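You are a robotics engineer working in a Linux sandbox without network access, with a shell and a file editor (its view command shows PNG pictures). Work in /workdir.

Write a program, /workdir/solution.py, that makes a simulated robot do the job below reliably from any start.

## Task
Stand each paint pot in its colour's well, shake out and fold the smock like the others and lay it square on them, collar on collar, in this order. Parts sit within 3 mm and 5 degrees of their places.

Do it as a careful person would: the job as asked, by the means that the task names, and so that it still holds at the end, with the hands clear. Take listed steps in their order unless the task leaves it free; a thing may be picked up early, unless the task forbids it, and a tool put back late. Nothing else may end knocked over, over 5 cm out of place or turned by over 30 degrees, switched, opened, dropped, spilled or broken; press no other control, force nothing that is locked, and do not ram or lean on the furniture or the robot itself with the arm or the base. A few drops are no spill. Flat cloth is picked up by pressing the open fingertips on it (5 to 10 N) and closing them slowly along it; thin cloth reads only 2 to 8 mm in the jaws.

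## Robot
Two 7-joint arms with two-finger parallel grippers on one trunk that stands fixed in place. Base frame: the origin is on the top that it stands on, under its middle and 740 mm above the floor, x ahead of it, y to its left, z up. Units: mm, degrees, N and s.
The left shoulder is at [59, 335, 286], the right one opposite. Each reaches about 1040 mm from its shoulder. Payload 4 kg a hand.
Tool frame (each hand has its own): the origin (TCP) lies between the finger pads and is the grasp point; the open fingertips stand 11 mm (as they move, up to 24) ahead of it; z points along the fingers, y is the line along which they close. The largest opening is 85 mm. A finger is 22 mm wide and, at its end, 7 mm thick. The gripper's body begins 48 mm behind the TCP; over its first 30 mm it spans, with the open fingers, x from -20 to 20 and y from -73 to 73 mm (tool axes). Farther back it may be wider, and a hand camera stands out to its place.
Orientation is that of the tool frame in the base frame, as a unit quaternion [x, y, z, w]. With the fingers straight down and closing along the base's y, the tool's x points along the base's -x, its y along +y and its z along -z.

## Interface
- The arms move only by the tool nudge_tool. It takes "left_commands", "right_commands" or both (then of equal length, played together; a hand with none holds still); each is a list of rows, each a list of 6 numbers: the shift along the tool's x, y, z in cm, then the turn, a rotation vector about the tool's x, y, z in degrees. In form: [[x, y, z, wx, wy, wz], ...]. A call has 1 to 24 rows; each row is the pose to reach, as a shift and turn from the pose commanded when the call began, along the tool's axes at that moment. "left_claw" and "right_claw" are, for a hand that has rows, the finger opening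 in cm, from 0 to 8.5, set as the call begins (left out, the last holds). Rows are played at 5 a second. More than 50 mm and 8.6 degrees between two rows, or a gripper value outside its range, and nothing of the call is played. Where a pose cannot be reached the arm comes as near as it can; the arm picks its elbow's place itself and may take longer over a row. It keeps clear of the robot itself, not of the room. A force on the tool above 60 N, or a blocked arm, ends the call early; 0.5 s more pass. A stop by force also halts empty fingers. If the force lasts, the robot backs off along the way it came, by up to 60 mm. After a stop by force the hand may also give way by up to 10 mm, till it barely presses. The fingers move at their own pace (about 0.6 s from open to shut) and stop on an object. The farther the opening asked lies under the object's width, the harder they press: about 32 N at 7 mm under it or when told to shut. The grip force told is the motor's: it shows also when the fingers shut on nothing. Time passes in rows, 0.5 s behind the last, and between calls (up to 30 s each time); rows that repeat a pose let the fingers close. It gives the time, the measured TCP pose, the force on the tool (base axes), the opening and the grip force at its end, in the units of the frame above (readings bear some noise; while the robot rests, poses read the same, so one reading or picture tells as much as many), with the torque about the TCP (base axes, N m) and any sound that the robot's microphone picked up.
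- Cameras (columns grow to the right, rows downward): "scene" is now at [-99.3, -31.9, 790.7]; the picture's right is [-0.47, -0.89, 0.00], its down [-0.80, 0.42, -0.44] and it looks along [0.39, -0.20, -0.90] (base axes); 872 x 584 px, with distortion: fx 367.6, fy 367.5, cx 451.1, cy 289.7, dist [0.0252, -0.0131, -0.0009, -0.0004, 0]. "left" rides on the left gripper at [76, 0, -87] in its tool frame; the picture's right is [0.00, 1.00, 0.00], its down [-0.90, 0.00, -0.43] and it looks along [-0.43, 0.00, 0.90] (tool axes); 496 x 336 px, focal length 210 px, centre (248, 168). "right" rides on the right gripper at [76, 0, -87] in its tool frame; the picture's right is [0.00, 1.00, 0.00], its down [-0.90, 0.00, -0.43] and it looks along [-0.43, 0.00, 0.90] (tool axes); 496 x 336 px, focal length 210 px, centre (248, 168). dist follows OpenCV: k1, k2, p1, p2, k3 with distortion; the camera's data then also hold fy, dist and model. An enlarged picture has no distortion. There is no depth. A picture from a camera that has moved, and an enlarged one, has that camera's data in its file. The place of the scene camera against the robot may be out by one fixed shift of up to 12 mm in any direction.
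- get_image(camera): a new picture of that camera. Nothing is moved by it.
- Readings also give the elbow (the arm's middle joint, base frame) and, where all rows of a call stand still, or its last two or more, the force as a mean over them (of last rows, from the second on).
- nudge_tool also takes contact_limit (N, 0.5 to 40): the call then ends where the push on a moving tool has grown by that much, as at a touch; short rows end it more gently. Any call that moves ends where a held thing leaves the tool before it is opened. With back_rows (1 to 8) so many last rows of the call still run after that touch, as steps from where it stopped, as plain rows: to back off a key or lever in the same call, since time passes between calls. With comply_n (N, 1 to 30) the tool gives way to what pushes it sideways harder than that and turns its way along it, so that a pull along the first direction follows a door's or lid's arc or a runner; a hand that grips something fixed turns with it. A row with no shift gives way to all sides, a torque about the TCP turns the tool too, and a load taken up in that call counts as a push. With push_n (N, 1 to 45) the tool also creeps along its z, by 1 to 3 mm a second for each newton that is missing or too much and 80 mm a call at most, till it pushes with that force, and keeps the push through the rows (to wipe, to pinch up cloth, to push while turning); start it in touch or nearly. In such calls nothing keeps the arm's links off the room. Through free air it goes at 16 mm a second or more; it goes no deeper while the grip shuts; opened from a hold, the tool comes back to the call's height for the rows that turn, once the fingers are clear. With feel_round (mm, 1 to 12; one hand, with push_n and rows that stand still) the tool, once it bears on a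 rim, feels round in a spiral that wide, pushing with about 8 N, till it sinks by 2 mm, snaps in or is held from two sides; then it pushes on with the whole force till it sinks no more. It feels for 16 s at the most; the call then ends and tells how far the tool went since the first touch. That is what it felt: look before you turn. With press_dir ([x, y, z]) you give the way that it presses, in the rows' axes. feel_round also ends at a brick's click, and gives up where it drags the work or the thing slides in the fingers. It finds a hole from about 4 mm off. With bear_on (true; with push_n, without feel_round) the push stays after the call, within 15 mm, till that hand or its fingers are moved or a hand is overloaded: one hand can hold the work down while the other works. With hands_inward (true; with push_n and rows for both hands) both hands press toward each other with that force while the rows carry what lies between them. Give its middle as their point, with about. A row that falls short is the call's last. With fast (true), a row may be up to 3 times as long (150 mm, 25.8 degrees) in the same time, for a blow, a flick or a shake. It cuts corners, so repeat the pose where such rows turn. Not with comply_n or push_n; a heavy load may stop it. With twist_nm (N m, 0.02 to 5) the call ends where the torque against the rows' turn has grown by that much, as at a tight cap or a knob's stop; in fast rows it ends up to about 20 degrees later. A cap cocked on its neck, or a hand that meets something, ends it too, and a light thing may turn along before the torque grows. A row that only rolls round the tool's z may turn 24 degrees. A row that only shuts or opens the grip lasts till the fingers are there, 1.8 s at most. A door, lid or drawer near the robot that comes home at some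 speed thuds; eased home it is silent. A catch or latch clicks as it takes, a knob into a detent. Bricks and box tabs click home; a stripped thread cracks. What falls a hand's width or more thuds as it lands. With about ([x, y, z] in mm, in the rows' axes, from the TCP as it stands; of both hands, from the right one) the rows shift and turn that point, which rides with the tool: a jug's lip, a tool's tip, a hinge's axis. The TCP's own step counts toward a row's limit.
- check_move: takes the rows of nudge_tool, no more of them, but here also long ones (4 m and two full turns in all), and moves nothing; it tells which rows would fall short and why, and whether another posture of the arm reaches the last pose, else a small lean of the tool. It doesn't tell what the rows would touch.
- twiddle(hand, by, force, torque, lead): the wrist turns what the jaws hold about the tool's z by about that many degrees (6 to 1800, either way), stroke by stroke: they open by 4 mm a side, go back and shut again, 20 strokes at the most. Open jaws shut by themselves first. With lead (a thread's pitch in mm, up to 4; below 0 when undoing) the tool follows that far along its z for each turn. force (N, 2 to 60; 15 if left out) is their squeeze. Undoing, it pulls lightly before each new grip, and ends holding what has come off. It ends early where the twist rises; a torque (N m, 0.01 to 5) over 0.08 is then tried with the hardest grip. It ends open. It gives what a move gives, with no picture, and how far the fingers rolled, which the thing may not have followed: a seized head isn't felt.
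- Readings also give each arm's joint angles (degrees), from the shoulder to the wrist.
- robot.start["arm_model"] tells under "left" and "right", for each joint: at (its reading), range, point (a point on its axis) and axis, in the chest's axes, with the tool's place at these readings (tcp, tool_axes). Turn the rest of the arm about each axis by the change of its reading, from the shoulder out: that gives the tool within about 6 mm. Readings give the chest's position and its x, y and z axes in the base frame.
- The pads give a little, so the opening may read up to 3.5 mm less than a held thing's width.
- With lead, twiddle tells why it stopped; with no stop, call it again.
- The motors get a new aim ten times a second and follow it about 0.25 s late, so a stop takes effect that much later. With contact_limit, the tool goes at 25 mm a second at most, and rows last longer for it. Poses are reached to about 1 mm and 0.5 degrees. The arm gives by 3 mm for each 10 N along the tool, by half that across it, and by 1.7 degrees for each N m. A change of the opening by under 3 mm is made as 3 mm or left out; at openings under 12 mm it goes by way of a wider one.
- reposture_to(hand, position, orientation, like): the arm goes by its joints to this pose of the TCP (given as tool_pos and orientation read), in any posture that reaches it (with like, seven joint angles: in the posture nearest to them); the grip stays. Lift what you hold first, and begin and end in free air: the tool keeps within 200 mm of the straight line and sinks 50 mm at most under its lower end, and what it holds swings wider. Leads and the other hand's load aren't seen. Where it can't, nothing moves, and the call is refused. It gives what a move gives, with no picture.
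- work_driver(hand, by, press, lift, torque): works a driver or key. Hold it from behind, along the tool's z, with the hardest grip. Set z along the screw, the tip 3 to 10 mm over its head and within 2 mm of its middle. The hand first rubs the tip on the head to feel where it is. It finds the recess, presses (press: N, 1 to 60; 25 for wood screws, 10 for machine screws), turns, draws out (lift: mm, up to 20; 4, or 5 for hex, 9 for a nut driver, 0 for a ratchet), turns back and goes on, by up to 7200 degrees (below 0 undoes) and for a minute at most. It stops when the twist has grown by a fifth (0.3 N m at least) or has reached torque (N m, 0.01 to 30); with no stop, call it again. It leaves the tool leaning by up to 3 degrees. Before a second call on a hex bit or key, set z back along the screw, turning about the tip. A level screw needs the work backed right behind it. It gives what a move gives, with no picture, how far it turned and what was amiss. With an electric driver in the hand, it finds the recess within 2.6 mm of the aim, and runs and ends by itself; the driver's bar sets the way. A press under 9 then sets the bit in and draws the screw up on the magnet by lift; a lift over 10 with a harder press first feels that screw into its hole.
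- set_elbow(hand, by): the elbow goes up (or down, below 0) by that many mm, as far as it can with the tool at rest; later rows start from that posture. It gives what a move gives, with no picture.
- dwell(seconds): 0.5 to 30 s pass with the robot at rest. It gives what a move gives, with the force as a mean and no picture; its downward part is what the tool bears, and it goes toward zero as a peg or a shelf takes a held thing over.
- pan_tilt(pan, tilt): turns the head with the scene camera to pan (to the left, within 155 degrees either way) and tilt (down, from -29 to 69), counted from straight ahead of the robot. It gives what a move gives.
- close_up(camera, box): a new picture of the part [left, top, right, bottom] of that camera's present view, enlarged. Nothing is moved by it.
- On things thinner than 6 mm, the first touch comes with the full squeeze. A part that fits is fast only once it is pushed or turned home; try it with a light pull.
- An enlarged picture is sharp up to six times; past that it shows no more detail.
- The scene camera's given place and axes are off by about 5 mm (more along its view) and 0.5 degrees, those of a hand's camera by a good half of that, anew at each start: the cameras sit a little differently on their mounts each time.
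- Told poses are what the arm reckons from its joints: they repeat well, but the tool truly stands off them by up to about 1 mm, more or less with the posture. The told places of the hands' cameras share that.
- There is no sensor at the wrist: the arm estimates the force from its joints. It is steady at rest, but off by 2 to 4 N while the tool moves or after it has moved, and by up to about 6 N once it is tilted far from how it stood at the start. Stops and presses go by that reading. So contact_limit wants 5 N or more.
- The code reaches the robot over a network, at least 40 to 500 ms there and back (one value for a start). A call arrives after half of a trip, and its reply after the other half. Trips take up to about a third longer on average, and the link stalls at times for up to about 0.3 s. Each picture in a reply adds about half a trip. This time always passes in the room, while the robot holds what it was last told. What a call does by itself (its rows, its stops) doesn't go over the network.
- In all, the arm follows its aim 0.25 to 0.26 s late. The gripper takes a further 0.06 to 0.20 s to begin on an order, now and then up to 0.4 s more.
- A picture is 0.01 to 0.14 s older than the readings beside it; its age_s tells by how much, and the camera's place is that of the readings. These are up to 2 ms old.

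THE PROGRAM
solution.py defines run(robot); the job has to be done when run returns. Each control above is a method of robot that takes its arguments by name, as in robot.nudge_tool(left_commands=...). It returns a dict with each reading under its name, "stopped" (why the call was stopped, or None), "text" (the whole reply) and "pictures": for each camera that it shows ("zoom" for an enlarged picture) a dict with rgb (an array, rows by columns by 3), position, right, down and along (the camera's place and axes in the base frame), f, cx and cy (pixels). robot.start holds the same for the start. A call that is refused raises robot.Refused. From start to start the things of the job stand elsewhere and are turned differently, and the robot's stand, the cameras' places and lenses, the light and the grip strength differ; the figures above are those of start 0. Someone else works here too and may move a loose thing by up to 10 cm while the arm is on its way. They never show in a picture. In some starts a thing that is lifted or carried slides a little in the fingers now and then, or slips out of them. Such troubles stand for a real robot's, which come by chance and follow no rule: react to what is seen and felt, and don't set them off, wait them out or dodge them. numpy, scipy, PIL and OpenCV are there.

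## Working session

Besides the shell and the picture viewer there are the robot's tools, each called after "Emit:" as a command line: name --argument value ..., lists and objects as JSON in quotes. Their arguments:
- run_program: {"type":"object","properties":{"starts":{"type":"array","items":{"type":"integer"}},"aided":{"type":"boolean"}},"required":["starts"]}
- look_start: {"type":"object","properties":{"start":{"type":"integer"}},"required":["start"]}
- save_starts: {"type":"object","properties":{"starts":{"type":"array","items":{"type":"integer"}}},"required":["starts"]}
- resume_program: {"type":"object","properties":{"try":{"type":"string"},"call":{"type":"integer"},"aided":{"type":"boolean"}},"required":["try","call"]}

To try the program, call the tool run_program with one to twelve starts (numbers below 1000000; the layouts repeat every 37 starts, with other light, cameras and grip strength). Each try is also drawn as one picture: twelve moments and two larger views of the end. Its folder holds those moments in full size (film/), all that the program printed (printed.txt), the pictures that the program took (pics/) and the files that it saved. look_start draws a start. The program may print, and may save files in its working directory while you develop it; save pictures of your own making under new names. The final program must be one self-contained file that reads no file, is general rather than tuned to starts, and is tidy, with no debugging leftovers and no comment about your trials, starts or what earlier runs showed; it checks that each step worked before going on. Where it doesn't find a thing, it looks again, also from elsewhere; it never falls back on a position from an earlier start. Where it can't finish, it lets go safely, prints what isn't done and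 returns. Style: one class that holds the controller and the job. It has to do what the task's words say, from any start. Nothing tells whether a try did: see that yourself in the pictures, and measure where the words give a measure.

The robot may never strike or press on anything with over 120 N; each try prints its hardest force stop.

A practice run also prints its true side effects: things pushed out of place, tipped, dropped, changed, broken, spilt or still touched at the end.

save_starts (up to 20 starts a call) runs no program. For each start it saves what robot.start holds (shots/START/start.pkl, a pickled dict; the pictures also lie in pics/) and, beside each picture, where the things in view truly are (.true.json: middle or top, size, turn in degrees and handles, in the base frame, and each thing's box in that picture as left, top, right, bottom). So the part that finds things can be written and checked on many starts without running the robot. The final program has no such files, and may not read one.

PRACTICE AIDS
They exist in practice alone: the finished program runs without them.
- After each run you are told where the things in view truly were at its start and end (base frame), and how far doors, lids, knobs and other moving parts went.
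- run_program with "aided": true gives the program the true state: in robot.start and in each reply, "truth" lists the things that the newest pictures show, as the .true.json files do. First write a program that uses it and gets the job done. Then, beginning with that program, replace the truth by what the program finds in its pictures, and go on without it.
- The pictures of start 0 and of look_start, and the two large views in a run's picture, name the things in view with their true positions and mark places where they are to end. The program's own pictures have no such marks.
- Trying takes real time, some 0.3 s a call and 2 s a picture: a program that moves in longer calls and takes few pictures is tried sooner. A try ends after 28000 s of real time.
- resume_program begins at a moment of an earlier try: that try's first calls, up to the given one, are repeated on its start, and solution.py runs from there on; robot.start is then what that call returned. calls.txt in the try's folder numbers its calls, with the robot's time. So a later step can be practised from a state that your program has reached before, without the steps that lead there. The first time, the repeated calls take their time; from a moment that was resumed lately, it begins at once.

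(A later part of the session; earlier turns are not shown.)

```bash
cd /workdir; for s in 1 6 8 9 11 19 20 22 24 28 34 4; do echo "== $s"; grep -E "NOTE (fit|folded|overhang|pile|span)|SHORT|REFUSED" runs/041_start$s/log.txt | cut -c1-210; done
```

```text
== 1
   SHORT {'right': array([319. ,  73.9,  39.4,  60. ,   0. ,   0. ])}
   SHORT {'right': array([259. ,  73.7,  39.2,  45. ,   0. ,   0. ])}
   SHORT {'right': array([258.7,  15. ,  38.5,  60. ,   0. ,   0. ])}
   SHORT {'right': array([259.2, -42. ,  38.8,  60. ,   0. ,   0. ])}
   SHORT {'right': array([319.2, -42. ,  39.3,  45. ,   0. ,   0. ])}
NOTE pile [ 385.3 -703.1 -176.2] (219.7123260498047, 185.98716735839844)
NOTE fit [  143.  -1075.9    80.2] [-230.  -196.3] misfit 11.6 panel 186 slant 173 area 292 [  6.6  85.8 167.5  36.1  -1. ] True False
   SHORT {'left': array([630.8, -75. , 420. , -90.1,   0. ,  -0. ]), 'right': array([ 628.5, -615. ,  420. ,  -72.9,    0. ,   -0. ])}
NOTE span 466.24996525693683
NOTE fit [  79.4 -216.6  315. ] [-180.6 -179. ] misfit 5.1 panel 34 slant -44 area 828 [  0.1  44.1  38.  -12.5   7. ] True False
NOTE span 355.603917331511
NOTE fit [ 304.2 -119.6  270.8] [-208.6 -178. ] misfit 5.0 panel 87 slant 1 area 1067 [ 0.  -8.6 -4.7 -2.5  7.6] True True
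NOTE span 357.86955298584184
NOTE fit [ 317.8 -120.7  268.5] [-224.4 -180. ] misfit 3.6 panel 88 slant 1 area 1102 [ -1.4 -10.2  -4.5  -3.5  -3.3] False True
NOTE folded [ 475.8 -116.   -93.7] [178.6 427.3] neck -12 bulge 4 fill 0.97
NOTE folded [455.  108.4 -91.1] [187.5 215.2] neck -18 bulge 1 fill 0.95
NOTE pile [ 385.5 -703.3 -178. ] (218.75335693359375, 186.0956268310547)
NOTE pile [ 390.6 -247.7 -180. ] (186.0, 219.0)
NOTE folded [454.  110.1 -90. ] [187.5 219. ] neck -19 bulge -1 fill 0.93
NOTE overhang [ 5.1 -7.3  9.9  6.3] bulge 3
NOTE pile [ 392.8 -698.4 -177.1] (234.00767517089844, 214.68182373046875)
== 6
   SHORT {'right': array([173.9, 133.8,  38.9,  75. ,   0. ,   0. ])}
   SHORT {'right': array([132. ,  93.2,  38.5,  75. ,   0. ,   0. ])}
   SHORT {'right': array([172.8,  51.2,  39.8,  90. ,   0. ,   0. ])}
   SHORT {'right': array([245.3, 213.4, 105. ,  75. ,   0. ,   0. ])}
   SHORT {'right': array([256. ,  52.4,  39.1,  60. ,   0. ,   0. ])}
   SHORT {'right': array([437.5,   1. ,  21.7,  45. ,  14.1,  14.1])}
   SHORT {'right': array([213.7,  10.6,  38.7,  90. ,   0. ,   0. ])}
NOTE pile [ 750.7 -330.1 -148.4] (220.90708923339844, 187.88894653320312)
NOTE fit [ 817.  -865.1  114. ] [-259.7 -158.7] misfit 11.9 panel 179 slant 177 area 292 [  6.9  78.6 171.3  36.    0.1] True False
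   SHORT {'left': array([499.2, 248.4, 420. , -45.2,   0. ,   0. ]), 'right': array([ 879.4, -135.1,  420. ,  -27.4,    0. ,    0. ])}
NOTE span 471.38325618040733
NOTE fit [ 208.7 -230.5  360. ] [-109.4 -137.1] misfit 5.1 panel 33 slant -47 area 845 [ 0.1 44.6 41.1  5.6  4.3] True False
   SHORT {'left': array([508.4, 239.2, 420. , -52. ,   0. ,   0. ]), 'right': array([768.9, -23.6, 475.6, -87.2,   0. ,   0. ])}
NOTE span 355.6831665425507
NOTE fit [284.5  -1.5 313.5] [ -99.7 -133.2] misfit 5.2 panel 83 slant 3 area 1034 [ 0.2 -4.5 -2.7 -9.9  2.4] True True
NOTE span 358.9098272816324
NOTE fit [294.    8.4 312.8] [677.1 -15.5] misfit 8.0 panel 226 slant 122 area 1104 [  3.  126.  115.8  -9.2   3.1] True True
   SHORT {'left': array([499.2, 248.4, 420. , -45.2,   0. ,   0. ]), 'right': array([ 879.4, -135.1,  420. ,  -29.1,    0. ,    0. ])}
NOTE span 495.9244295982082
NOTE fit [ 394.3 -432.2   90. ] [-103.7 -136.8] misfit 8.1 panel 25 slant -137 area 782 [  3.1  53.5 130.8   2.4   5.2] True False
   SHORT {'left': array([499.2, 248.4, 420. , -46. ,   0. ,   0. ]), 'right': array([ 879.4, -135.1,  420. ,  -51.9,    0. ,    0. ])}
NOTE span 490.91912726605176
NOTE fit [ 209.6 -212.2   -5.2] [-127.4 -141.3] misfit 4.7 panel 48 slant -46 area 923 [-0.3 30.3 40.1 11.6  3.9] True False
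   SHORT {'left': array([204.2, -46.3,   7. , -50.2,  -5.1,   6.2]), 'right': array([562.6, -47.6,   7. , -40.2,   0. ,  -0. ])}
NOTE fit [ 213.8 -206.9   -5.2] [-130.1 -141.4] misfit 3.6 panel 52 slant -46 area 935 [-1.4 25.8 40.2  9.6  4.4] True False
   SHORT {'left': array([217.9, -51.9,   7. , -35.2,  -6.5,   4.6]), 'right': array([560.1, -46.2,   7. , -40.2,   0. ,  -0. ])}
NOTE fit [ 214.9 -197.6   -6.8] [-133.  -141.5] misfit 3.4 panel 53 slant -45 area 947 [-1.6 24.6 38.8 10.   4.5] True False
   SHORT {'left': array([499.2, 248.4, 420. , -45. ,   0. ,   0. ]), 'right': array([ 879.4, -135.1,  420. ,  -44. ,    0. ,    0. ])}
NOTE span 489.7616447231235
NOTE fit [ 197.5 -215.8  353.2] [-100.  -134.9] misfit 7.3 panel 10 slant -38 area 647 [ 2.3 68.  32.1 50.5  6.3] True False
NOTE fit [358.1 -56.3 277.5] [-103.9 -135.2] misfit 7.2 panel -11 slant 37 area 647 [  2.2  88.8  31.3 170.8   4.3] True False
NOTE span 359.5242910325438
NOTE fit [290.2  15.8 313.5] [-142.7 -138. ] misfit 4.0 panel 89 slant -1 area 1100 [ -1.  -10.7  -4.5 -10.1   5.7] True True
   SHORT {'left': array([403. , 108.6,   7. , 313.5,   0. ,  -0. ]), 'right': array([671.9, -94.8,   7. , 278.5,   0. ,  -0. ])}
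NOTE span 358.63710358962663
NOTE fit [287.8   1.5 315. ] [-108.3 -133.3] misfit 5.3 panel 84 slant 2 area 1108 [  0.3  -5.9  -4.3 -10.2  -3.2] False True
NOTE folded [387.9 112.4 -43.3] [182.1 439.4] neck -8 bulge 6 fill 0.96
== 8
   SHORT {'right': array([218.9, -28.3,  38.9,  60. ,   0. ,   0. ])}
   SHORT {'right': array([159.2, -27.8,  38.5,  45. ,   0. ,   0. ])}
   SHORT {'right': array([ 157.8, -144.9,   39.7,   60. ,   -5. ,   -8.7])}
   SHORT {'right': array([ 218.9, -145.6,   38. ,   45. ,   -7.1,   -7.1])}
   SHORT {'right': array([327.7, 167.6,  21.6,  60. ,  27.5,  47.6])}
   SHORT {'right': array([160.8, -86.3,  38.2,  75. ,   0. ,   0. ])}
NOTE pile [ 310.2 -819.  -166. ] (220.46487426757812, 185.5397491455078)
NOTE fit [-231.2 -602.1  333. ] [-641.2   63. ] misfit 11.0 panel 0 slant 180 area 295 [  6.   78.  174.   61.5   9.2] True False
   SHORT {'left': array([ 533.1, -176.2,  420. ,  -90. ,    0. ,    0. ]), 'right': array([ 533.1, -716.2,  420. ,  -73.5,    0. ,    0. ])}
NOTE span 450.4597459409037
NOTE fit [  10.7 -304.4  315. ] [-129.1 -181.2] misfit 4.4 panel 33 slant -46 area 850 [-0.6 45.3 40.2 -1.1 17.8] True False
NOTE span 356.74199920887054
NOTE fit [ 211.  -219.8  274.5] [-118.5 -176.6] misfit 4.3 panel 83 slant -1 area 1058 [-0.7 -4.8 -4.9 -1.9  7.4] True True
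NOTE span 358.8601510842199
NOTE fit [ 249.8 -226.   267.8] [-142.8 -179. ] misfit 3.7 panel 92 slant 3 area 1141 [ -1.3  -8.3  -2.8 -12.3  -3.4] False True
NOTE folded [ 370.8 -226.3  -90. ] [181.2 438. ] neck -1 bulge 2 fill 0.97
NOTE folded [371.2  27.2 -90. ] [184.4 219. ] neck 9 bulge 2 fill 0.93
NOTE pile [ 313.1 -819.3 -167.5] (219.96743774414062, 187.10247802734375)
NOTE pile [ 339.2 -350.6 -180. ] (183.0, 216.0)
NOTE folded [372.1  27.5 -90. ] [184.4 219. ] neck 9 bulge 2 fill 0.94
NOTE overhang [ 5.9 -9.5 12.1  8.5] bulge 6
NOTE pile [ 319.1 -820.8 -169.7] (229.68890380859375, 220.2974090576172)
== 9
   SHORT {'right': array([316.9, 273.3,  38.4,  60. ,   0. ,   0. ])}
   SHORT {'right': array([256.5, 272.4,  37.5,  45. ,   0. ,   0. ])}
   SHORT {'left': array([256.8, 158.8,  39.7, 315. ,   0. ,  -0. ])}
   SHORT {'left': array([317.3, 158.5,  40.1, 330. ,   0. ,  -0. ])}
   SHORT {'left': array([256.2, 217.6,  40.6, 315. ,  -7.1,   7.1])}
NOTE pile [ 410.4 -535.1 -178.2] (218.59600830078125, 186.0968017578125)
NOTE fit [-225.7 -580.3   27. ] [-414.7 -243. ] misfit 11.7 panel -0 slant 180 area 302 [  6.7  78.  174.   50.4   1.2] True False
   SHORT {'left': array([631.5, 127.2, 420. , -90.1,   0. ,   0. ]), 'right': array([ 633.8, -412.8,  420. ,  -70.6,    0. ,    0. ])}
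NOTE span 456.02515007808205
NOTE fit [113.4  -0.7 313.5] [-201.1 -179.7] misfit 5.9 panel 49 slant -43 area 878 [ 0.9 28.8 37.2  1.5  6.2] True False
   SHORT {'left': array([ 631.6,   92.2,  420. , -104.1,    0. ,    0. ]), 'right': array([ 633.2, -277.8,  472.1, -138.9,    0. ,    0. ])}
NOTE span 343.04886074386843
NOTE fit [292.3  76.5 271.5] [-213.5 -178.1] misfit 4.7 panel 80 slant 0 area 1053 [-0.3 -1.8 -5.6 -5.1  5.5] True False
   SHORT {'left': array([ 631.6,   92.2,  420. , -101.7,    0. ,    0. ]), 'right': array([ 633.2, -277.8,  486.7, -136.8,    0. ,    0. ])}
NOTE span 356.1150237888859
NOTE fit [312.5  80.8 269.2] [-218.  -177.8] misfit 3.4 panel 87 slant 3 area 1106 [-1.6 -9.2 -3.1 -6.8 -3.2] False True
NOTE folded [464.1  83.3 -89.1] [175.9 433.1] neck -13 bulge 1 fill 0.97
NOTE folded [459.6  99.9 -90. ] [175. 204.] neck -4 bulge 3 fill 0.98
NOTE pile [ 412.6 -535.7 -178.2] (217.91891479492188, 186.00003051757812)
NOTE pile [ 408.9 -243.8 -180. ] (186.0, 216.00003051757812)
NOTE folded [460.5  98.7 -90. ] [175. 204.] neck -3 bulge 3 fill 0.98
NOTE overhang [-2.5  3.5  2.5  1.5] bulge 6
NOTE pile [ 407.1 -529.8 -177.5] (242.64036560058594, 196.3797149658203)
== 11
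   SHORT {'right': array([156.3,  71.3,  41.2,  75. ,   0. ,   0. ])}
   SHORT {'right': array([217.4,  73.9,  39.6,  45. ,   0. ,   0. ])}
   SHORT {'right': array([156.5, -44.2,  39.2,  75. ,   0. ,   0. ])}
   SHORT {'right': array([155.7,  12.6,  38.5,  75. ,   0. ,   0. ])}
   SHORT {'left': array([ 218.1, -239.7,   56.6,  285. ,   14.2,  -53.1])}
   SHORT {'left': array([ 320.5, -230.2,    5.7,   30. ,    0. ,    0. ])}
   SHORT {'right': array([ 321.8, -221.7,    5.9,  119.8,   17.4,  -30.4])}
   SHORT {'right': array([ 327.5, -237.2,   21.6,  315. ,   38.9,  -38.9])}
   SHORT {'right': array([215.3, -43.5,  39.2,  45. ,   0. ,   0. ])}
NOTE pile [ 294.7 -732.6  178.2] (186.65887451171875, 218.04978942871094)
NOTE fit [-308. -669.    0.] [-669.   90.] misfit 11.3 panel -0 slant -180 area 292 [  6.3  78.  174.   48.8   2.3] True False
   SHORT {'left': array([534.8, -75.1, 420. , -89.7,   0. ,   0. ]), 'right': array([ 534.8, -615.1,  420. ,  -78.7,    0. ,    0. ])}
NOTE span 451.08222208025006
NOTE fit [ 397.9 -361.8  183.8] [ -97.1 -178.8] misfit 5.0 panel 93 slant 87 area 995 [  0.   -6.5  81.4 110.9   6.3] True False
NOTE fit [ 101.5 -377.1    2.2] [372.9   4. ] misfit 7.1 panel 98 slant 92 area 997 [  2.1  -2.1  85.7 109.7   8.3] True False
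   SHORT {'left': array([534.8, -75.1, 420. , -90. ,   0. ,   0. ]), 'right': array([ 534.8, -615.1,  420. ,  -82.4,    0. ,    0. ])}
NOTE span 522.8452340394485
NOTE fit [ 235.1 -496.7  135.8] [-129.8 -180.9] misfit 3.4 panel -33 slant 133 area 905 [ -1.6 110.6 127.4 214.   12. ] True False
NOTE span 528.5085199483259
NOTE fit [   9.2 -199.1  318. ] [-128.9 -181.2] misfit 5.2 panel 36 slant -49 area 900 [ 0.2 42.  43.2 -7.3  5. ] True False
NOTE span 358.0142985173832
NOTE fit [ 252.4 -135.9  264.8] [-141.3 -179.3] misfit 4.1 panel 89 slant 6 area 1105 [ -0.9 -10.6  -0.   -4.6  -3.2] False True
NOTE folded [ 371.5 -124.4  -90. ] [175. 435.] neck -3 bulge 3 fill 0.96
NOTE folded [366.   34.  -91.4] [173.7 209.4] neck 6 bulge 4 fill 0.97
NOTE pile [ 294.6 -731.5 -180. ] (186.0, 218.99998474121094)
NOTE pile [ 336.4 -315.9 -180. ] (215.99996948242188, 182.99996948242188)
NOTE folded [366.1  35.  -91.4] [174.  211.7] neck 6 bulge 3 fill 0.95
NOTE overhang [-5.5  3.7  5.5 -1.7] bulge 6
NOTE pile [ 290.3 -732.6 -180. ] (236.99998474121094, 194.99996948242188)
== 19
   SHORT {'right': array([317.7,  70.8,  73. ,  60. ,   0. ,   0. ])}
   SHORT {'right': array([257.6,  13.2,  38.5,  60. ,   0. ,   0. ])}
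   SHORT {'right': array([317.6, -45.2,  38.5,  45. ,   0. ,   0. ])}
   SHORT {'right': array([257.3, -45.6,  38.5,  45. ,   0. ,   0. ])}
   SHORT {'right': array([ 352.4, -235.2,    5.7,   15. ,    0. ,    0. ])}
   SHORT {'right': array([ 389.9, -225.7,   21.6,   75. ,   14.2,   53.1])}
   SHORT {'right': array([258.1,  70.9,  38.5,  60. ,   0. ,   0. ])}
NOTE pile [ 402.2 -733.8 -164.5] (220.16384887695312, 187.24363708496094)
NOTE fit [  176.2 -1074.6    96. ] [  48.1 -177.8] misfit 11.8 panel 170 slant 176 area 296 [  6.8  70.  170.2  28.    1.4] True False
   SHORT {'left': array([620.5, -80.3, 420. , -90.1,   0. ,   0. ]), 'right': array([ 620.5, -620.3,  420. ,  -72.9,    0. ,    0. ])}
NOTE span 495.1623087944332
NOTE fit [  80.1 -217.5  322.5] [-190.6 -179.3] misfit 4.1 panel 44 slant -52 area 964 [-0.9 33.9 45.8 -7.3  5.6] True False
   SHORT {'left': array([ 620.5, -115.3,  420. , -125.5,    0. ,    0. ]), 'right': array([ 620.5, -485.3,  477.6, -130.4,    0. ,    0. ])}
NOTE span 347.39257624676844
NOTE fit [ 266.8 -128.3  274.5] [-177.6 -174.7] misfit 4.3 panel 73 slant 1 area 1028 [-0.7  4.7 -5.2 -4.5  5.7] True False
NOTE span 358.7761494735662
NOTE fit [ 302.9 -128.9  269.2] [-200.2 -178.1] misfit 3.0 panel 89 slant 3 area 1110 [ -2.  -11.   -3.4 -10.9  -2.7] False True
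NOTE folded [ 449.2 -129.3  -89.2] [179.1 430.1] neck -5 bulge 2 fill 0.99
NOTE folded [454.9 105.9 -88.5] [182.8 217.9] neck 1 bulge 5 fill 0.95
NOTE pile [ 403.6 -734.1 -163.6] (220.93621826171875, 185.8911590576172)
NOTE pile [ 402.  -258.5 -178.8] (221.12014770507812, 186.85133361816406)
NOTE folded [452.4 103.8 -87.9] [185.9 216.4] neck 0 bulge 2 fill 0.95
NOTE overhang [ 7.9 -7.9  9.7  3.5] bulge 4
NOTE pile [ 407.5 -732.2 -164.9] (232.39169311523438, 217.20677185058594)
== 20
   SHORT {'right': array([219.9, 224.4,  39.6,  75. ,   2.6,   9.7])}
   SHORT {'right': array([157.5, 225.5,  38.3, 135. ,  -7.1,   7.1])}
   SHORT {'right': array([159.7, 106.7,  38.5,  75. ,   0. ,   0. ])}
   SHORT {'right': array([220.1, 106.5,  38.5,  45. ,   0. ,   0. ])}
   SHORT {'left': array([ 330.2, -122.1,   21.6,  315. ,   38.9,  -38.9])}
   SHORT {'left': array([157.2, 166.6,  39.2, 300. , -10. ,  17.3])}
NOTE pile [ 301.1 -534.1  177.5] (185.4335174560547, 220.7479705810547)
NOTE fit [-355.8 -573.     6.8] [-527.4 -263.2] misfit 11.6 panel -0 slant -180 area 295 [  6.6  78.2 174.   48.9   2. ] True False
   SHORT {'left': array([529.4,  74.6, 420. , -90. ,   0. ,   0. ]), 'right': array([ 529.4, -465.4,  420. ,  -71.3,    0. ,    0. ])}
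NOTE span 465.5414281822969
NOTE fit [  8.3 -66.4 314.2] [-121.7 -181. ] misfit 4.8 panel 30 slant -45 area 835 [-0.2 48.2 39.2 -1.3  6.9] True False
   SHORT {'left': array([529.4,  39.6, 420. , -99.6,   0. ,   0. ]), 'right': array([ 529.4, -330.4,  478.3, -134.2,    0. ,    0. ])}
NOTE span 332.1349311748144
NOTE fit [227.9  23.6 271.5] [-149.2 -179.7] misfit 5.4 panel 83 slant -1 area 1064 [ 0.4 -5.  -4.8 -5.4  7. ] True False
NOTE span 358.9816062924927
NOTE fit [235.6  30.4 270. ] [-141.1 -178.3] misfit 2.7 panel 89 slant 2 area 1121 [ -2.3 -10.7  -4.3 -11.5  -3.5] False True
NOTE folded [356.8  33.3 -90. ] [165.6 432. ] neck -6 bulge 3 fill 0.99
NOTE folded [356.8  36.6 -90. ] [168.8 219. ] neck -1 bulge -0 fill 0.95
NOTE pile [ 301.6 -531.3 -180. ] (186.0, 219.0)
NOTE pile [ 311.7 -320.6 -180. ] (186.0, 216.0)
NOTE folded [357.   36.1 -90. ] [168.8 219. ] neck 1 bulge -0 fill 0.95
   SHORT {'left': array([ 161.7, -255.9,  305. ,   60. ,    0. ,    0. ]), 'right': array([ 161.7, -385.4,  305. ,  239.5,    0. ,    0. ])}
NOTE overhang [ -8.  -12.6  20.   44.6] bulge 24
NOTE pile [ 327.3 -543.   174.5] (207.19332885742188, 268.0702209472656)
   SHORT {'left': array([529.4,  74.6, 420. , -89.8,   0. ,   0. ]), 'right': array([ 529.4, -465.4,  420. ,  -70.7,    0. ,    0. ])}
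< truncated lines 190-198 >
...] [184.4 207. ] neck -5 bulge 2 fill 0.97
NOTE pile [ 309.4 -537.4  172.4] (186.35084533691406, 219.45785522460938)
NOTE pile [ 338.6 -326.5 -180. ] (218.9999542236328, 185.9999542236328)
NOTE folded [364.7  27.8 -90. ] [187.5 207. ] neck -6 bulge 2 fill 0.96
NOTE overhang [20.  -1.2 13.  -2.8] bulge 9
NOTE pile [ 314.5 -535.1  176.8] (227.14974975585938, 231.30999755859375)
== 22
   SHORT {'right': array([217.6, -24. ,  38.5,  60. ,   0. ,   0. ])}
   SHORT {'right': array([155.3, -23.9,  38.5,  45. ,   0. ,   0. ])}
   SHORT {'right': array([324.6, 170.2,  21.6,  60. ,  27.5,  47.6])}
   SHORT {'right': array([ 150.7, -143. ,   38.7,   60. ,   -5. ,   -8.7])}
   SHORT {'right': array([324.1, 170.5,  56.6,  60. ,  27.5,  47.6])}
   SHORT {'left': array([319.1, 152.1,  56.6, 270. ,  -0. , -55. ])}
   SHORT {'left': array([ 302.9,  122. ,  151. , -105.4,    6.1,  -17.5])}
   SHORT {'left': array([154.3, -82.8,  39.8, 285. ,   0. ,  -0. ])}
   SHORT {'left': array([ 213.3, -142.2,   39.2,  300. ,    0. ,   -0. ])}
NOTE pile [ 300.3 -752.5  172.9] (185.30789184570312, 219.54147338867188)
NOTE fit [-323.9 -981.    36.8] [-590.8 -233.1] misfit 11.8 panel -0 slant -180 area 296 [  6.8  78.  173.9  49.9   1.2] True False
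   SHORT {'left': array([ 532.6, -173.1,  420. ,  -90.1,    0. ,    0. ]), 'right': array([ 532.6, -713.1,  420. ,  -69.6,    0. ,    0. ])}
NOTE span 457.48888492234545
NOTE fit [  23.7 -317.7  315. ] [-151.8 -183.1] misfit 4.2 panel 38 slant -48 area 842 [-0.8 40.4 42.1  8.6  8.9] True False
NOTE span 357.7307372708325
NOTE fit [ 203.6 -183.5  277.5] [-121.2 -176.7] misfit 4.0 panel 86 slant -4 area 1093 [-1.  -8.3 -1.8 -7.7  8.1] True True
NOTE span 358.0932368292381
NOTE fit [ 251.3 -205.2  267. ] [-139.9 -178.5] misfit 3.8 panel 90 slant 4 area 1125 [ -1.2  -9.6  -1.5 -12.   -3.7] False True
NOTE folded [ 368.3 -198.9  -90. ] [181.2 438. ] neck -2 bulge 2 fill 0.97
NOTE folded [372.5  34.3 -90. ] [184.4 213. ] neck 3 bulge 2 fill 0.97
NOTE pile [ 301.5 -749.2  172.4] (186.54908752441406, 221.44029235839844)
NOTE pile [ 338.5 -344.5 -180. ] (186.0, 219.00001525878906)
NOTE folded [374.   35.6 -90. ] [184.4 213. ] neck 5 bulge 2 fill 0.97
NOTE overhang [ 9.4  8.3 23.6 -6.3] bulge 6
NOTE pile [ 291.1 -751.6  171.6] (229.5895538330078, 240.23968505859375)
   SHORT {'left': array([ 532.6, -173.1,  420. ,  -74.5,    0. ,    0. ]), 'right': array([ 532.6, -713.1,  420. ,  -66.9,    0. ,    0. ])}
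NOTE span 389.2974382728065
NOTE fit [ 212.5 -327.9  252. ] [-129.1 -182.4] misfit 4.4 panel 43 slant 16 area 681 [-0.6 34.8  9.6 94.7  6.5] True False
   SHORT {'left': array([ 351. , -385.6,   29. ,  252. ,   -7.4,  -22.8]), 'right': array([ 280.5, -660.7,   29. ,  217. ,    0. ,    0. ])}
NOTE fit [ 213.3 -328.6  252. ] [-132.9 -182.7] misfit 4.3 panel 43 slant 15 area 676 [-0.7 35.1  9.3 94.9  7.1] True False
   SHORT {'left': array([ 351.9, -386.4,   29. ,  252. ,   -7.4,  -22.8]), 'right': array([ 281.2, -661.4,   29. ,  217. ,    0. ,    0. ])}
NOTE fit [ 212.8 -329.   252. ] [-130.5 -182.7] misfit 4.4 panel 44 slant 15 area 677 [-0.6 33.5  9.3 96.   7.5] True False
   SHORT {'right': array([ 151.5, -638.6,    7. , -109.2,   -0. ,   -0. ])}
   SHORT {'left': array([ 532.6, -173.1,  420. ,  -89.5,    0. ,    0. ]), 'right': array([ 532.6, -713.1,  420. ,  -92.4,    0. ,    0. ])}
NOTE span 400.09363064198067
NOTE fit [ -19.7 -315.7  300. ] [-107.  -179.1] misfit 3.1 panel -34 slant -29 area 735 [ -1.9 112.4  23.1  13.3  17.3] True False
NOTE fit [ 244.1 -314.2  241.5] [-108.6 -179.1] misfit 3.2 panel 32 slant 29 area 728 [ -1.8  45.5  23.4 115.2   6.3] True False
   SHORT {'left': array([ 366.3, -395.6,   29. ,  241.5,  -15.3,  -28.1]), 'right': array([ 250.3, -653.7,   29. ,  206.5,    0. ,    0. ])}
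NOTE fit [ 244.7 -314.5  241.5] [-103.7 -178.6] misfit 3.2 panel 34 slant 30 area 728 [ -1.8  44.5  23.9 116.3   6.3] True False
   SHORT {'left': array([ 532.6, -173.1,  420. ,  -89.6,    0. ,    0. ]), 'right': array([ 532.6, -713.1,  420. ,  -90.7,    0. ,    0. ])}
NOTE span 486.51172058173563
NOTE fit [ -61.9 -313.4  315. ] [ -90.2 -178.2] misfit 9.3 panel -25 slant -43 area 557 [  4.3 102.8  37.2  15.4  13.3] True False
   SHORT {'right': array([ 143.3, -203.2,    7. ,   52.9,  -14.5,  -19.2])}
   SHORT {'left': array([ 532.6, -173.1,  420. ,  -90.5,    0. ,    0. ]), 'right': array([ 532.6, -713.1,  420. ,  -81.6,    0. ,    0. ])}
NOTE span 495.12748194717904
== 24
   SHORT {'left': array([307.1, 668.9, 330. ,  53.9,   0. ,   0. ])}
   SHORT {'right': array([171.9, 134.8,  39. ,  75. ,   0. ,   0. ])}
   SHORT {'right': array([129.2,  91.8,  38.5,  75. ,   0. ,   0. ])}
   SHORT {'right': array([253.4,  53.2,  38.6,  60. ,   0. ,   0. ])}
   SHORT {'right': array([169.8,  51.2,  38.5,  90. ,   0. ,   0. ])}
   SHORT {'right': array([435.1,   2.1,  21.7,  45. ,  14.1,  14.1])}
   SHORT {'right': array([210.7,   9.8,  38.5,  90. ,   0. ,   0. ])}
NOTE pile [ 812.1 -388.9 -137.5] (221.6990966796875, 188.52716064453125)
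NOTE fit [  527.1 -1005.8    85.5] [-119. -151.] misfit 11.2 panel -35 slant -147 area 291 [  6.2 112.6 140.5   4.9  -0. ] True False
   SHORT {'left': array([500.3, 255. , 420. , -45.3,   0. ,   0. ]), 'right': array([ 882.2, -126.8,  420. ,  -28.7,    0. ,    0. ])}
NOTE span 432.02098123377255
NOTE fit [ 221.5 -188.4  355.5] [ -84. -133.] misfit 6.8 panel 54 slant -38 area 897 [ 1.8 24.5 32.5 -7.4  5.1] True False
   SHORT {'left': array([525.1, 230.3, 420. , -62.8,   0. ,   0. ]), 'right': array([786.7, -31.4, 473.4, -97.8,   0. ,   0. ])}
NOTE span 347.6650899223654
NOTE fit [270.7 -29.6 321. ] [ -89.8 -131.4] misfit 5.0 panel 75 slant -2 area 1030 [ 0.   2.8 -3.6 -7.   4.2] True False
NOTE span 359.041857430731
NOTE fit [295.  -10.2 317.2] [ -97.6 -131.2] misfit 4.0 panel 83 slant 2 area 1088 [ -1.   -5.4  -4.4 -11.1  -3.5] False True
NOTE folded [399.7 103.9 -42.9] [178.2 432.3] neck -8 bulge 2 fill 0.97
NOTE folded [384.8 122.6 -42.6] [190.6 206.1] neck -9 bulge 8 fill 0.96
NOTE pile [ 813.5 -389.8 -138.4] (220.2366180419922, 188.59629821777344)
NOTE pile [ 737.  -302.8 -137.7] (222.183837890625, 186.46490478515625)
NOTE pile [ 656.9 -218.5 -135. ] (220.61727905273438, 186.67616271972656)
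NOTE pile [ 588.6 -158.5 -135. ] (218.49595642089844, 186.67616271972656)
NOTE folded [383.5 123.3 -42.6] [190.3 206.1] neck -9 bulge 9 fill 0.96
NOTE overhang [-0.8  8.6 17.5 -0.1] bulge 8
NOTE pile [ 808.8 -391.2 -132.7] (241.63731384277344, 213.6582489013672)
== 28
   SHORT {'right': array([173.4, 135.3,  38.6,  75. ,   0. ,   0. ])}
   SHORT {'right': array([131.3,  92.2,  38.5,  75. ,   0. ,   0. ])}
   SHORT {'right': array([197. , 263.1, 105. , 132.4,  -6.7,   7.4])}
   SHORT {'right': array([402.1, -33.3,   9.8,  45. ,  14.1,  14.1])}
   SHORT {'right': array([443.7,   1.3,  21.6,  15. ,  53.1,  14.2])}
   SHORT {'right': array([436.7,   1. , 105. ,  45. ,   0. ,   0. ])}
   SHORT {'right': array([212.1,  10.1,  38.6,  60. ,   0. ,   0. ])}
   SHORT {'right': array([172.2,  51.4,  40. ,  90. ,   0. ,   0. ])}
   SHORT {'right': array([255. ,  53.3,  39.9,  60. ,   0. ,   0. ])}
NOTE pile [ 754.4 -348.7 -131.6] (221.23318481445312, 188.0980224609375)
NOTE fit [ 410.7 -565.6  307.5] [-246.8 -160.2] misfit 11.5 panel 9 slant -18 area 289 [  6.5  69.5  11.7 184.3  20.1] True False
   SHORT {'left': array([498.7, 251.3, 420. , -45.3,   0. ,   0. ]), 'right': array([ 880.5, -130.5,  420. ,  -27.4,    0. ,    0. ])}
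NOTE span 445.04625823386124
NOTE fit [ 236.3 -242.1    5.2] [ -97.7 -134.4] misfit 6.5 panel 47 slant -50 area 868 [ 1.5 30.7 43.7 38.4  4.7] True False
NOTE span 356.2315616281442
NOTE fit [302.1  -7.7 315.8] [-105.2 -132.7] misfit 6.6 panel 89 slant 2 area 1035 [  1.6 -10.7  -4.5  -4.8   2.2] True True
NOTE span 357.65616391271135
NOTE fit [296.4  -8.3 -45.8] [-105.5 -133.7] misfit 3.8 panel 86 slant 2 area 1082 [-1.2 -8.  -3.9 -4.1 -0.6] False True
NOTE folded [411.6 106.8 -45.5] [181.6 428.2] neck -5 bulge 2 fill 0.97
NOTE folded [384.3 123.7 -46.3] [185.6 202.5] neck 2 bulge 5 fill 0.96
NOTE pile [ 754.9 -348.2 -132.3] (220.1658172607422, 188.88653564453125)
NOTE pile [ 671.5 -270.6 -132.3] (218.5513916015625, 187.67572021484375)
NOTE pile [ 574.5 -164.3 -135. ] (218.49600219726562, 186.67616271972656)
NOTE folded [384.6 125.8 -47.5] [186.1 203.3] neck 0 bulge 6 fill 0.96
NOTE overhang [ 12.1 -10.5   4.6   4.2] bulge 2
NOTE pile [ 755.4 -336.  -132.4] (234.06781005859375, 209.02349853515625)
== 34
   SHORT {'right': array([258. , -27.5,  38.5,  60. ,   0. ,   0. ])}
   SHORT {'right': array([317.9, -28.1,  38.6,  45. ,   0. ,   0. ])}
   SHORT {'right': array([ 258.6, -212.2,   98.9,   93. ,   -2. ,    4. ])}
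   SHORT {'left': array([352. , 149. ,  56.6, 270. ,  -0. , -55. ])}
   SHORT {'left': array([360.6, 163.7,  56.6,  30. ,  47.6,  27.5])}
   SHORT {'left': array([402.4, 198.7,  48.7,  49.1, -22.9, -26.5])}
   SHORT {'left': array([ 316.7, -142.9,   39.2,  300. ,    0. ,   -0. ])}
   SHORT {'left': array([256.6, -84.9,  38.6, 300. ,   0. ,  -0. ])}
   SHORT {'left': array([246.6, 124. ,   5.7, 315. ,   0. ,  -0. ])}
   SHORT {'left': array([316.6, 149.2,  56.6, 270. ,  -0. , -55. ])}
   SHORT {'left': array([ 256.7, -143.4,   38.7,  315. ,    0. ,   -0. ])}
NOTE pile [ 398.5 -804.   166. ] (186.26736450195312, 219.73727416992188)
NOTE fit [  174.4 -1210.5    90.8] [ -30.9 -181.6] misfit 11.5 panel 170 slant 178 area 290 [  6.5  69.6 171.6  28.3  -0.1] True False
   SHORT {'left': array([ 631.7, -172.8,  420. ,  -89.3,    0. ,    0. ]), 'right': array([ 636.4, -712.8,  420. ,  -79.8,    0. ,    0. ])}
NOTE span 489.17898690418593
NOTE fit [ 113.7 -283.5  304.5] [-128.1 -172.7] misfit 8.8 panel 40 slant -27 area 594 [ 3.8 38.  21.2 98.8  8.2] True False
NOTE span 527.8164210082364
NOTE fit [  87.4 -302.3  318. ] [-197.5 -180.1] misfit 3.1 panel 39 slant -48 area 903 [ -1.9  38.7  42.1 -12.    5.6] True False
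   SHORT {'left': array([ 632. , -207.8,  420. ,  -98.5,    0. ,    0. ]), 'right': array([ 635.2, -577.8,  477.1, -133.7,    0. ,    0. ])}
NOTE span 342.38463024852786
NOTE fit [ 238.6 -232.3  281.2] [-170.3 -174.6] misfit 6.0 panel 66 slant -6 area 991 [ 1.  12.1 -0.1 -0.1  4. ] True False
   SHORT {'left': array([ 632. , -207.8,  420. , -101.5,    0. ,    0. ]), 'right': array([ 635.2, -577.8,  485. , -136.2,    0. ,    0. ])}
NOTE span 357.1304362501068
NOTE fit [ 316.4 -220.9  269.2] [-212.8 -178.2] misfit 3.4 panel 87 slant 3 area 1112 [-1.6 -9.4 -3.4 -7.9  2.1] False True
NOTE span 357.2838391068481
NOTE fit [ 321.8 -232.   266.2] [-209.4 -178.2] misfit 3.6 panel 86 slant 6 area 1106 [ -1.4  -7.5  -0.4 -12.2   6.1] True True
   SHORT {'left': array([ 632. , -207.8,  420. ,  -99.4,    0. ,    0. ]), 'right': array([ 635.2, -577.8,  484.2, -134.3,    0. ,    0. ])}
NOTE span 355.9031297748729
NOTE fit [ 325.7 -226.1  267. ] [-208.3 -177.5] misfit 3.9 panel 88 slant 6 area 1092 [ -1.1 -10.   -0.5   6.7  -3.5] False True
NOTE span 356.836772856641
NOTE fit [ 312.8 -224.5  270. ] [-206.2 -177.6] misfit 3.6 panel 88 slant 2 area 1106 [ -1.4 -10.3  -3.6 -12.3   6.2] True True
NOTE span 358.5012574403392
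NOTE fit [ 307.9 -223.8  270.8] [-196.9 -176.1] misfit 4.6 panel 84 slant 3 area 1067 [-0.4 -5.8 -2.8  6.   2. ] False True
NOTE folded [ 455.6 -220.6  -87.8] [174.9 429.1] neck -22 bulge 3 fill 0.97
   SHORT {'left': array([524.4, 314.4,  35. , -12.8,   0. ,   0. ]), 'right': array([385.2, 312.8,  35. , 167. ,   0. ,   0. ])}
NOTE folded [457.   96.2 -90. ] [193.8 219. ] neck -1 bulge 5 fill 0.91
NOTE pile [ 400.3 -803.2  165.1] (187.25631713867188, 219.3353271484375)
NOTE pile [ 394.5 -352.  -180. ] (215.99996948242188, 185.99996948242188)
NOTE folded [457.1  95.4 -90. ] [193.7 216. ] neck -2 bulge 5 fill 0.92
NOTE overhang [-0.2 -1.4  9.2  9.4] bulge 6
NOTE pile [ 403.7 -805.6  169. ] (203.89349365234375, 241.3278045654297)
== 4
   SHORT {'right': array([267.2, -93.7,  38.6,  45. ,   0. ,   0. ])}
   SHORT {'right': array([206.5, -94.3,  39. ,  45. ,   0. ,   0. ])}
   SHORT {'right': array([207.2,  21.8,  38.6,  60. ,   0. ,   0. ])}
   SHORT {'right': array([336.2, 208.9,   5.7, 420. ,   0. ,   0. ])}
   SHORT {'right': array([376.1, 217.4,  21.6,  60. ,  27.5,  47.6])}
   SHORT {'right': array([267.6,  22.2,  39.4,  45. ,   0. ,   0. ])}
   SHORT {'right': array([301.3, 209. ,   5.7, 345. ,   0. ,  -0. ])}
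   SHORT {'right': array([376.2, 217.5,  56.6,  60. ,  27.5,  47.6])}
   SHORT {'right': array([303.3, 208.4,   7.5, 345. ,   9.7,  -2.6])}
   SHORT {'right': array([376.2, 217.5,  21.6,  60. ,  27.5,  47.6])}
   SHORT {'right': array([206.7, -37.2,  38.6,  60. ,   0. ,   0. ])}
NOTE pile [ 327.6 -823.4 -180. ] (186.0, 219.0)
NOTE fit [  -20.4 -1125.6    67.5] [-305.9 -207. ] misfit 12.2 panel 171 slant 175 area 296 [  7.2  71.5 169.5  29.4   4.6] True False
   SHORT {'left': array([ 582.9, -126.1,  420. ,  -90.3,    0. ,    0. ]), 'right': array([ 582.9, -666.1,  420. ,  -81. ,    0. ,    0. ])}
NOTE span 429.2587116008954
NOTE fit [ 244.  -582.1  114.8] [-136.6 -181.4] misfit 8.8 panel 33 slant 154 area 608 [  3.8  44.7 147.9  97.1   4.9] True False
   SHORT {'left': array([ 582.9, -126.1,  420. ,  -90.5,    0. ,    0. ]), 'right': array([ 582.9, -666.1,  420. ,  -87.4,    0. ,    0. ])}
NOTE span 525.6531280891571
NOTE fit [  20.2 -267.   318. ] [-152.3 -182.3] misfit 3.5 panel 33 slant -50 area 865 [-1.5 45.2 44.3 -7.6  8.1] True False
   SHORT {'left': array([ 582.9, -161.1,  420. , -122.5,    0. ,    0. ]), 'right': array([ 582.9, -531.1,  470.3, -127.4,    0. ,    0. ])}
NOTE span 340.10604417990027
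NOTE fit [ 215.2 -174.9  277.5] [-128.3 -174.8] misfit 6.9 panel 78 slant -2 area 953 [ 1.9  0.  -3.7 -5.  13.8] True False
   SHORT {'left': array([ 582.9, -161.1,  420. , -105.5,    0. ,    0. ]), 'right': array([ 582.9, -531.1,  481.5, -140.5,    0. ,    0. ])}
NOTE span 276.85700741517167
NOTE fit [ 251.1 -146.8  269.2] [-169.9 -180.1] misfit 4.4 panel 79 slant 1 area 1036 [-0.6 -1.4 -5.4 -2.  -1.5] False False
NOTE span 357.5120770733446
NOTE fit [ 268.  -176.7  267. ] [-166.6 -179.5] misfit 3.3 panel 88 slant 4 area 1103 [ -1.7  -9.6  -2.5 -12.3   8.3] True True
   SHORT {'left': array([ 582.9, -161.1,  420. , -101.3,    0. ,    0. ]), 'right': array([ 582.9, -531.1,  482.7, -136.3,    0. ,    0. ])}
NOTE span 355.53611178386103
NOTE fit [ 262.6 -176.   267. ] [-165.3 -179.5] misfit 4.0 panel 84 slant 4 area 1100 [ -1.   -5.6  -2.5 -12.6  -3.2] False True
NOTE folded [ 418.  -168.4  -90. ] [178.1 438. ] neck 4 bulge 2 fill 0.97
NOTE folded [421.2  70.  -90. ] [181.2 213. ] neck 8 bulge -1 fill 0.95
NOTE pile [ 327.7 -825.3 -180. ] (218.99998474121094, 182.99996948242188)
NOTE pile [ 338.8 -299.9 -180. ] (186.00001525878906, 219.0)
NOTE folded [422.1  70.5 -90. ] [181.2 213. ] neck 9 bulge -1 fill 0.95
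NOTE overhang [ 7.8  3.4 16.2  1.6] bulge 9
NOTE pile [ 325.  -823.9  178.4] (223.7086944580078, 237.76010131835938)
```

```bash
cd /workdir/dev; cat show.py; cat t_final.py; python show.py 4 1800 '041_start*/*final*'
```

```text
"""montage of a run's kept pictures: ortho views for hand pictures, crops for scene pictures"""
from t_fit import *
ims=[]
for pat in sys.argv[3:]:
  for f in sorted(glob.glob('/workdir/runs/'+pat+'.pkl')):
    if 'memo' in f: continue
    j,p=load(f)
    name=f.split('runs/')[1][:-4].replace('_start','/')
    sm=[t for t in p['truth'] or [] if 'own_corners' in t]
    if p['rgb'].shape[1]==872:
        hands=np.mean([p['state'][h+'_tool_pos'] for h in HANDS],0) if 'one' not in f else np.array(p['state']['right_tool_pos'])
        c=project(p,hands-[0,0,40]).astype(int); x=np.clip(c[0]-140,0,872-280); y=np.clip(c[1]-140,0,584-280)
        im=cv2.resize(p['rgb'][y:y+280,x:x+280,::-1],(550,550),interpolation=cv2.INTER_CUBIC)
    elif p.get('raw'):
        im=np.pad(p['rgb'][...,::-1],((80,80),(0,0),(0,0))).copy()
    else:
        z=p.get('z',8)
        c=p.get('centre')
        if c is None:
            points,known,patches=j.cloth_patches(p,8,j.pile) if 'pile' not in f else (None,None,None)
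            c=points[patches[0]].mean(0) if patches else j.pile[:2]
        reach=p.get('reach',280)
        im,px=view(j,p,np.array(c),reach,z,reach/275)
        for t in sm:
            for a in px(np.array(t['own_corners'])[:,:2]): cv2.circle(im,tuple(a),4,(0,255,0),1)
        for a in px(np.array(p.get('marks',np.zeros((0,2))))): cv2.circle(im,tuple(a),3,(0,0,255),-1)
        for k in range(0,2*reach,100): cv2.line(im,(int(k*275/reach),544),(int(k*275/reach),550),(255,0,0),2)
    if sm: name+=f" z{sm[0]['top_z']:.0f}"
    cv2.putText(im,name,(4,22),0,.7,(255,0,255),2); ims.append(im)
mont(ims,int(sys.argv[1]),int(sys.argv[2]))
from t_fit import *
np.set_printoptions(precision=0,suppress=True,linewidth=200)
for pat in sys.argv[1:]:
  for f in sorted(glob.glob('/workdir/runs/'+pat+'/*_final.pkl')):
    j,p=load(f); n=int(f.split('/')[-1].split('_')[0])
    ms=[m for m in glob.glob(f.rsplit('/',1)[0]+'/memo_*') if int(m.split('_')[-1][:-4])<n]
    pile=pickle.load(open(max(ms,key=lambda m:int(m.split('_')[-1][:-4])),'rb'))['pile']
    points,_,patches=j.cloth_patches(p,68)
    flat=local(points[patches[0]],pile)
    rows=[flat[abs(flat[:,1]-y)<3,0] for y in range(-85,100,5)]
    sides=np.array([[r.max(initial=0),-r.min(initial=0)] for r in rows])
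    mid=sides[:,0]-sides[:,1]
    print(f[14:-10],'over',np.r_[flat.max(0),-flat.min(0)]-np.tile(FOLDED/2,2),'median',np.median(sides,0)-94.5,'bulge',sides.max(0)-np.median(sides,0),'turn %.1f'%np.degrees(np.polyfit(range(-85,100,5),mid/2,1)[0]),'pile',pile)
```

View /workdir/dev/v.jpg

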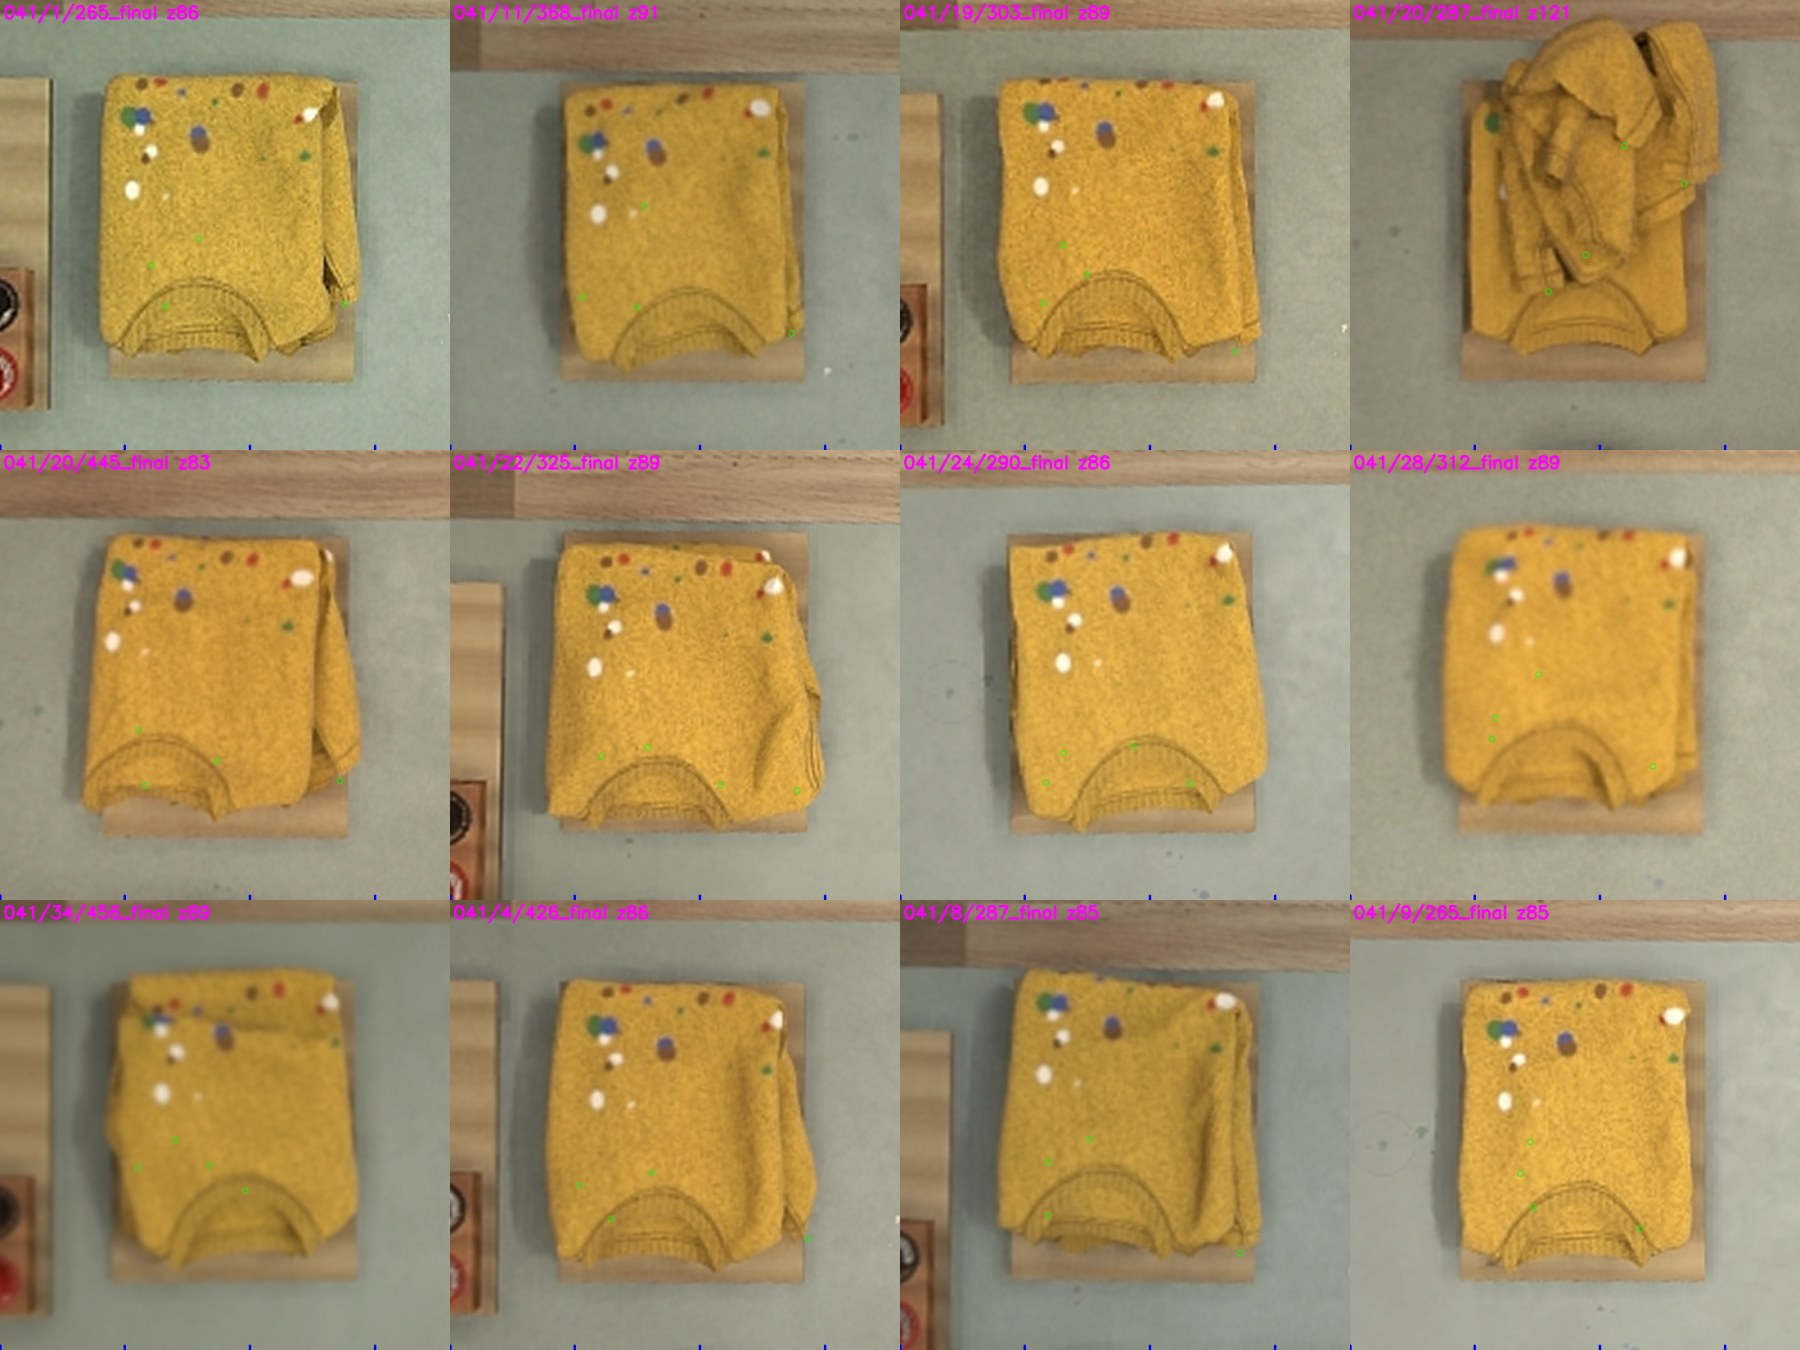

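```bash
cd /workdir/dev; python t_final.py '041_*'
```

```text
041_start1/265 over [ 5. -7. 10.  6.] median [5. 7.] bulge [0. 3.] turn 1.8 pile [ 391. -248. -180.]
041_start11/368 over [-6.  4.  6. -2.] median [-6. -0.] bulge [0. 6.] turn -1.7 pile [ 336. -316. -180.]
041_start19/303 over [ 8. -8. 10.  4.] median [4. 5.] bulge [4. 4.] turn -2.6 pile [ 402. -258. -179.]
041_start20/287 over [ -8. -13.  20.  45.] median [-8. -4.] bulge [ 0. 24.] turn 3.8 pile [ 312. -321. -180.]
041_start20/445 over [20. -1. 13. -3.] median [11.  4.] bulge [9. 9.] turn 1.6 pile [ 339. -326. -180.]
041_start22/325 over [ 9.  8. 24. -6.] median [ 3. 18.] bulge [6. 6.] turn -3.0 pile [ 339. -344. -180.]
041_start24/290 over [-1.  9. 18. -0.] median [-3.  9.] bulge [2. 8.] turn -2.6 pile [ 589. -159. -135.]
041_start28/312 over [ 12. -10.   5.   4.] median [10.  3.] bulge [2. 2.] turn 1.2 pile [ 574. -164. -135.]
041_start34/456 over [-0. -1.  9.  9.] median [-6.  6.] bulge [6. 3.] turn -1.4 pile [ 394. -352. -180.]
041_start4/426 over [ 8.  3. 16.  2.] median [5. 7.] bulge [3. 9.] turn -2.3 pile [ 339. -300. -180.]
041_start8/287 over [ 6. -9. 12.  8.] median [3. 6.] bulge [3. 6.] turn -0.6 pile [ 339. -351. -180.]
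041_start9/265 over [-3.  4.  3.  1.] median [-6. -3.] bulge [3. 6.] turn -1.0 pile [ 409. -244. -180.]
```

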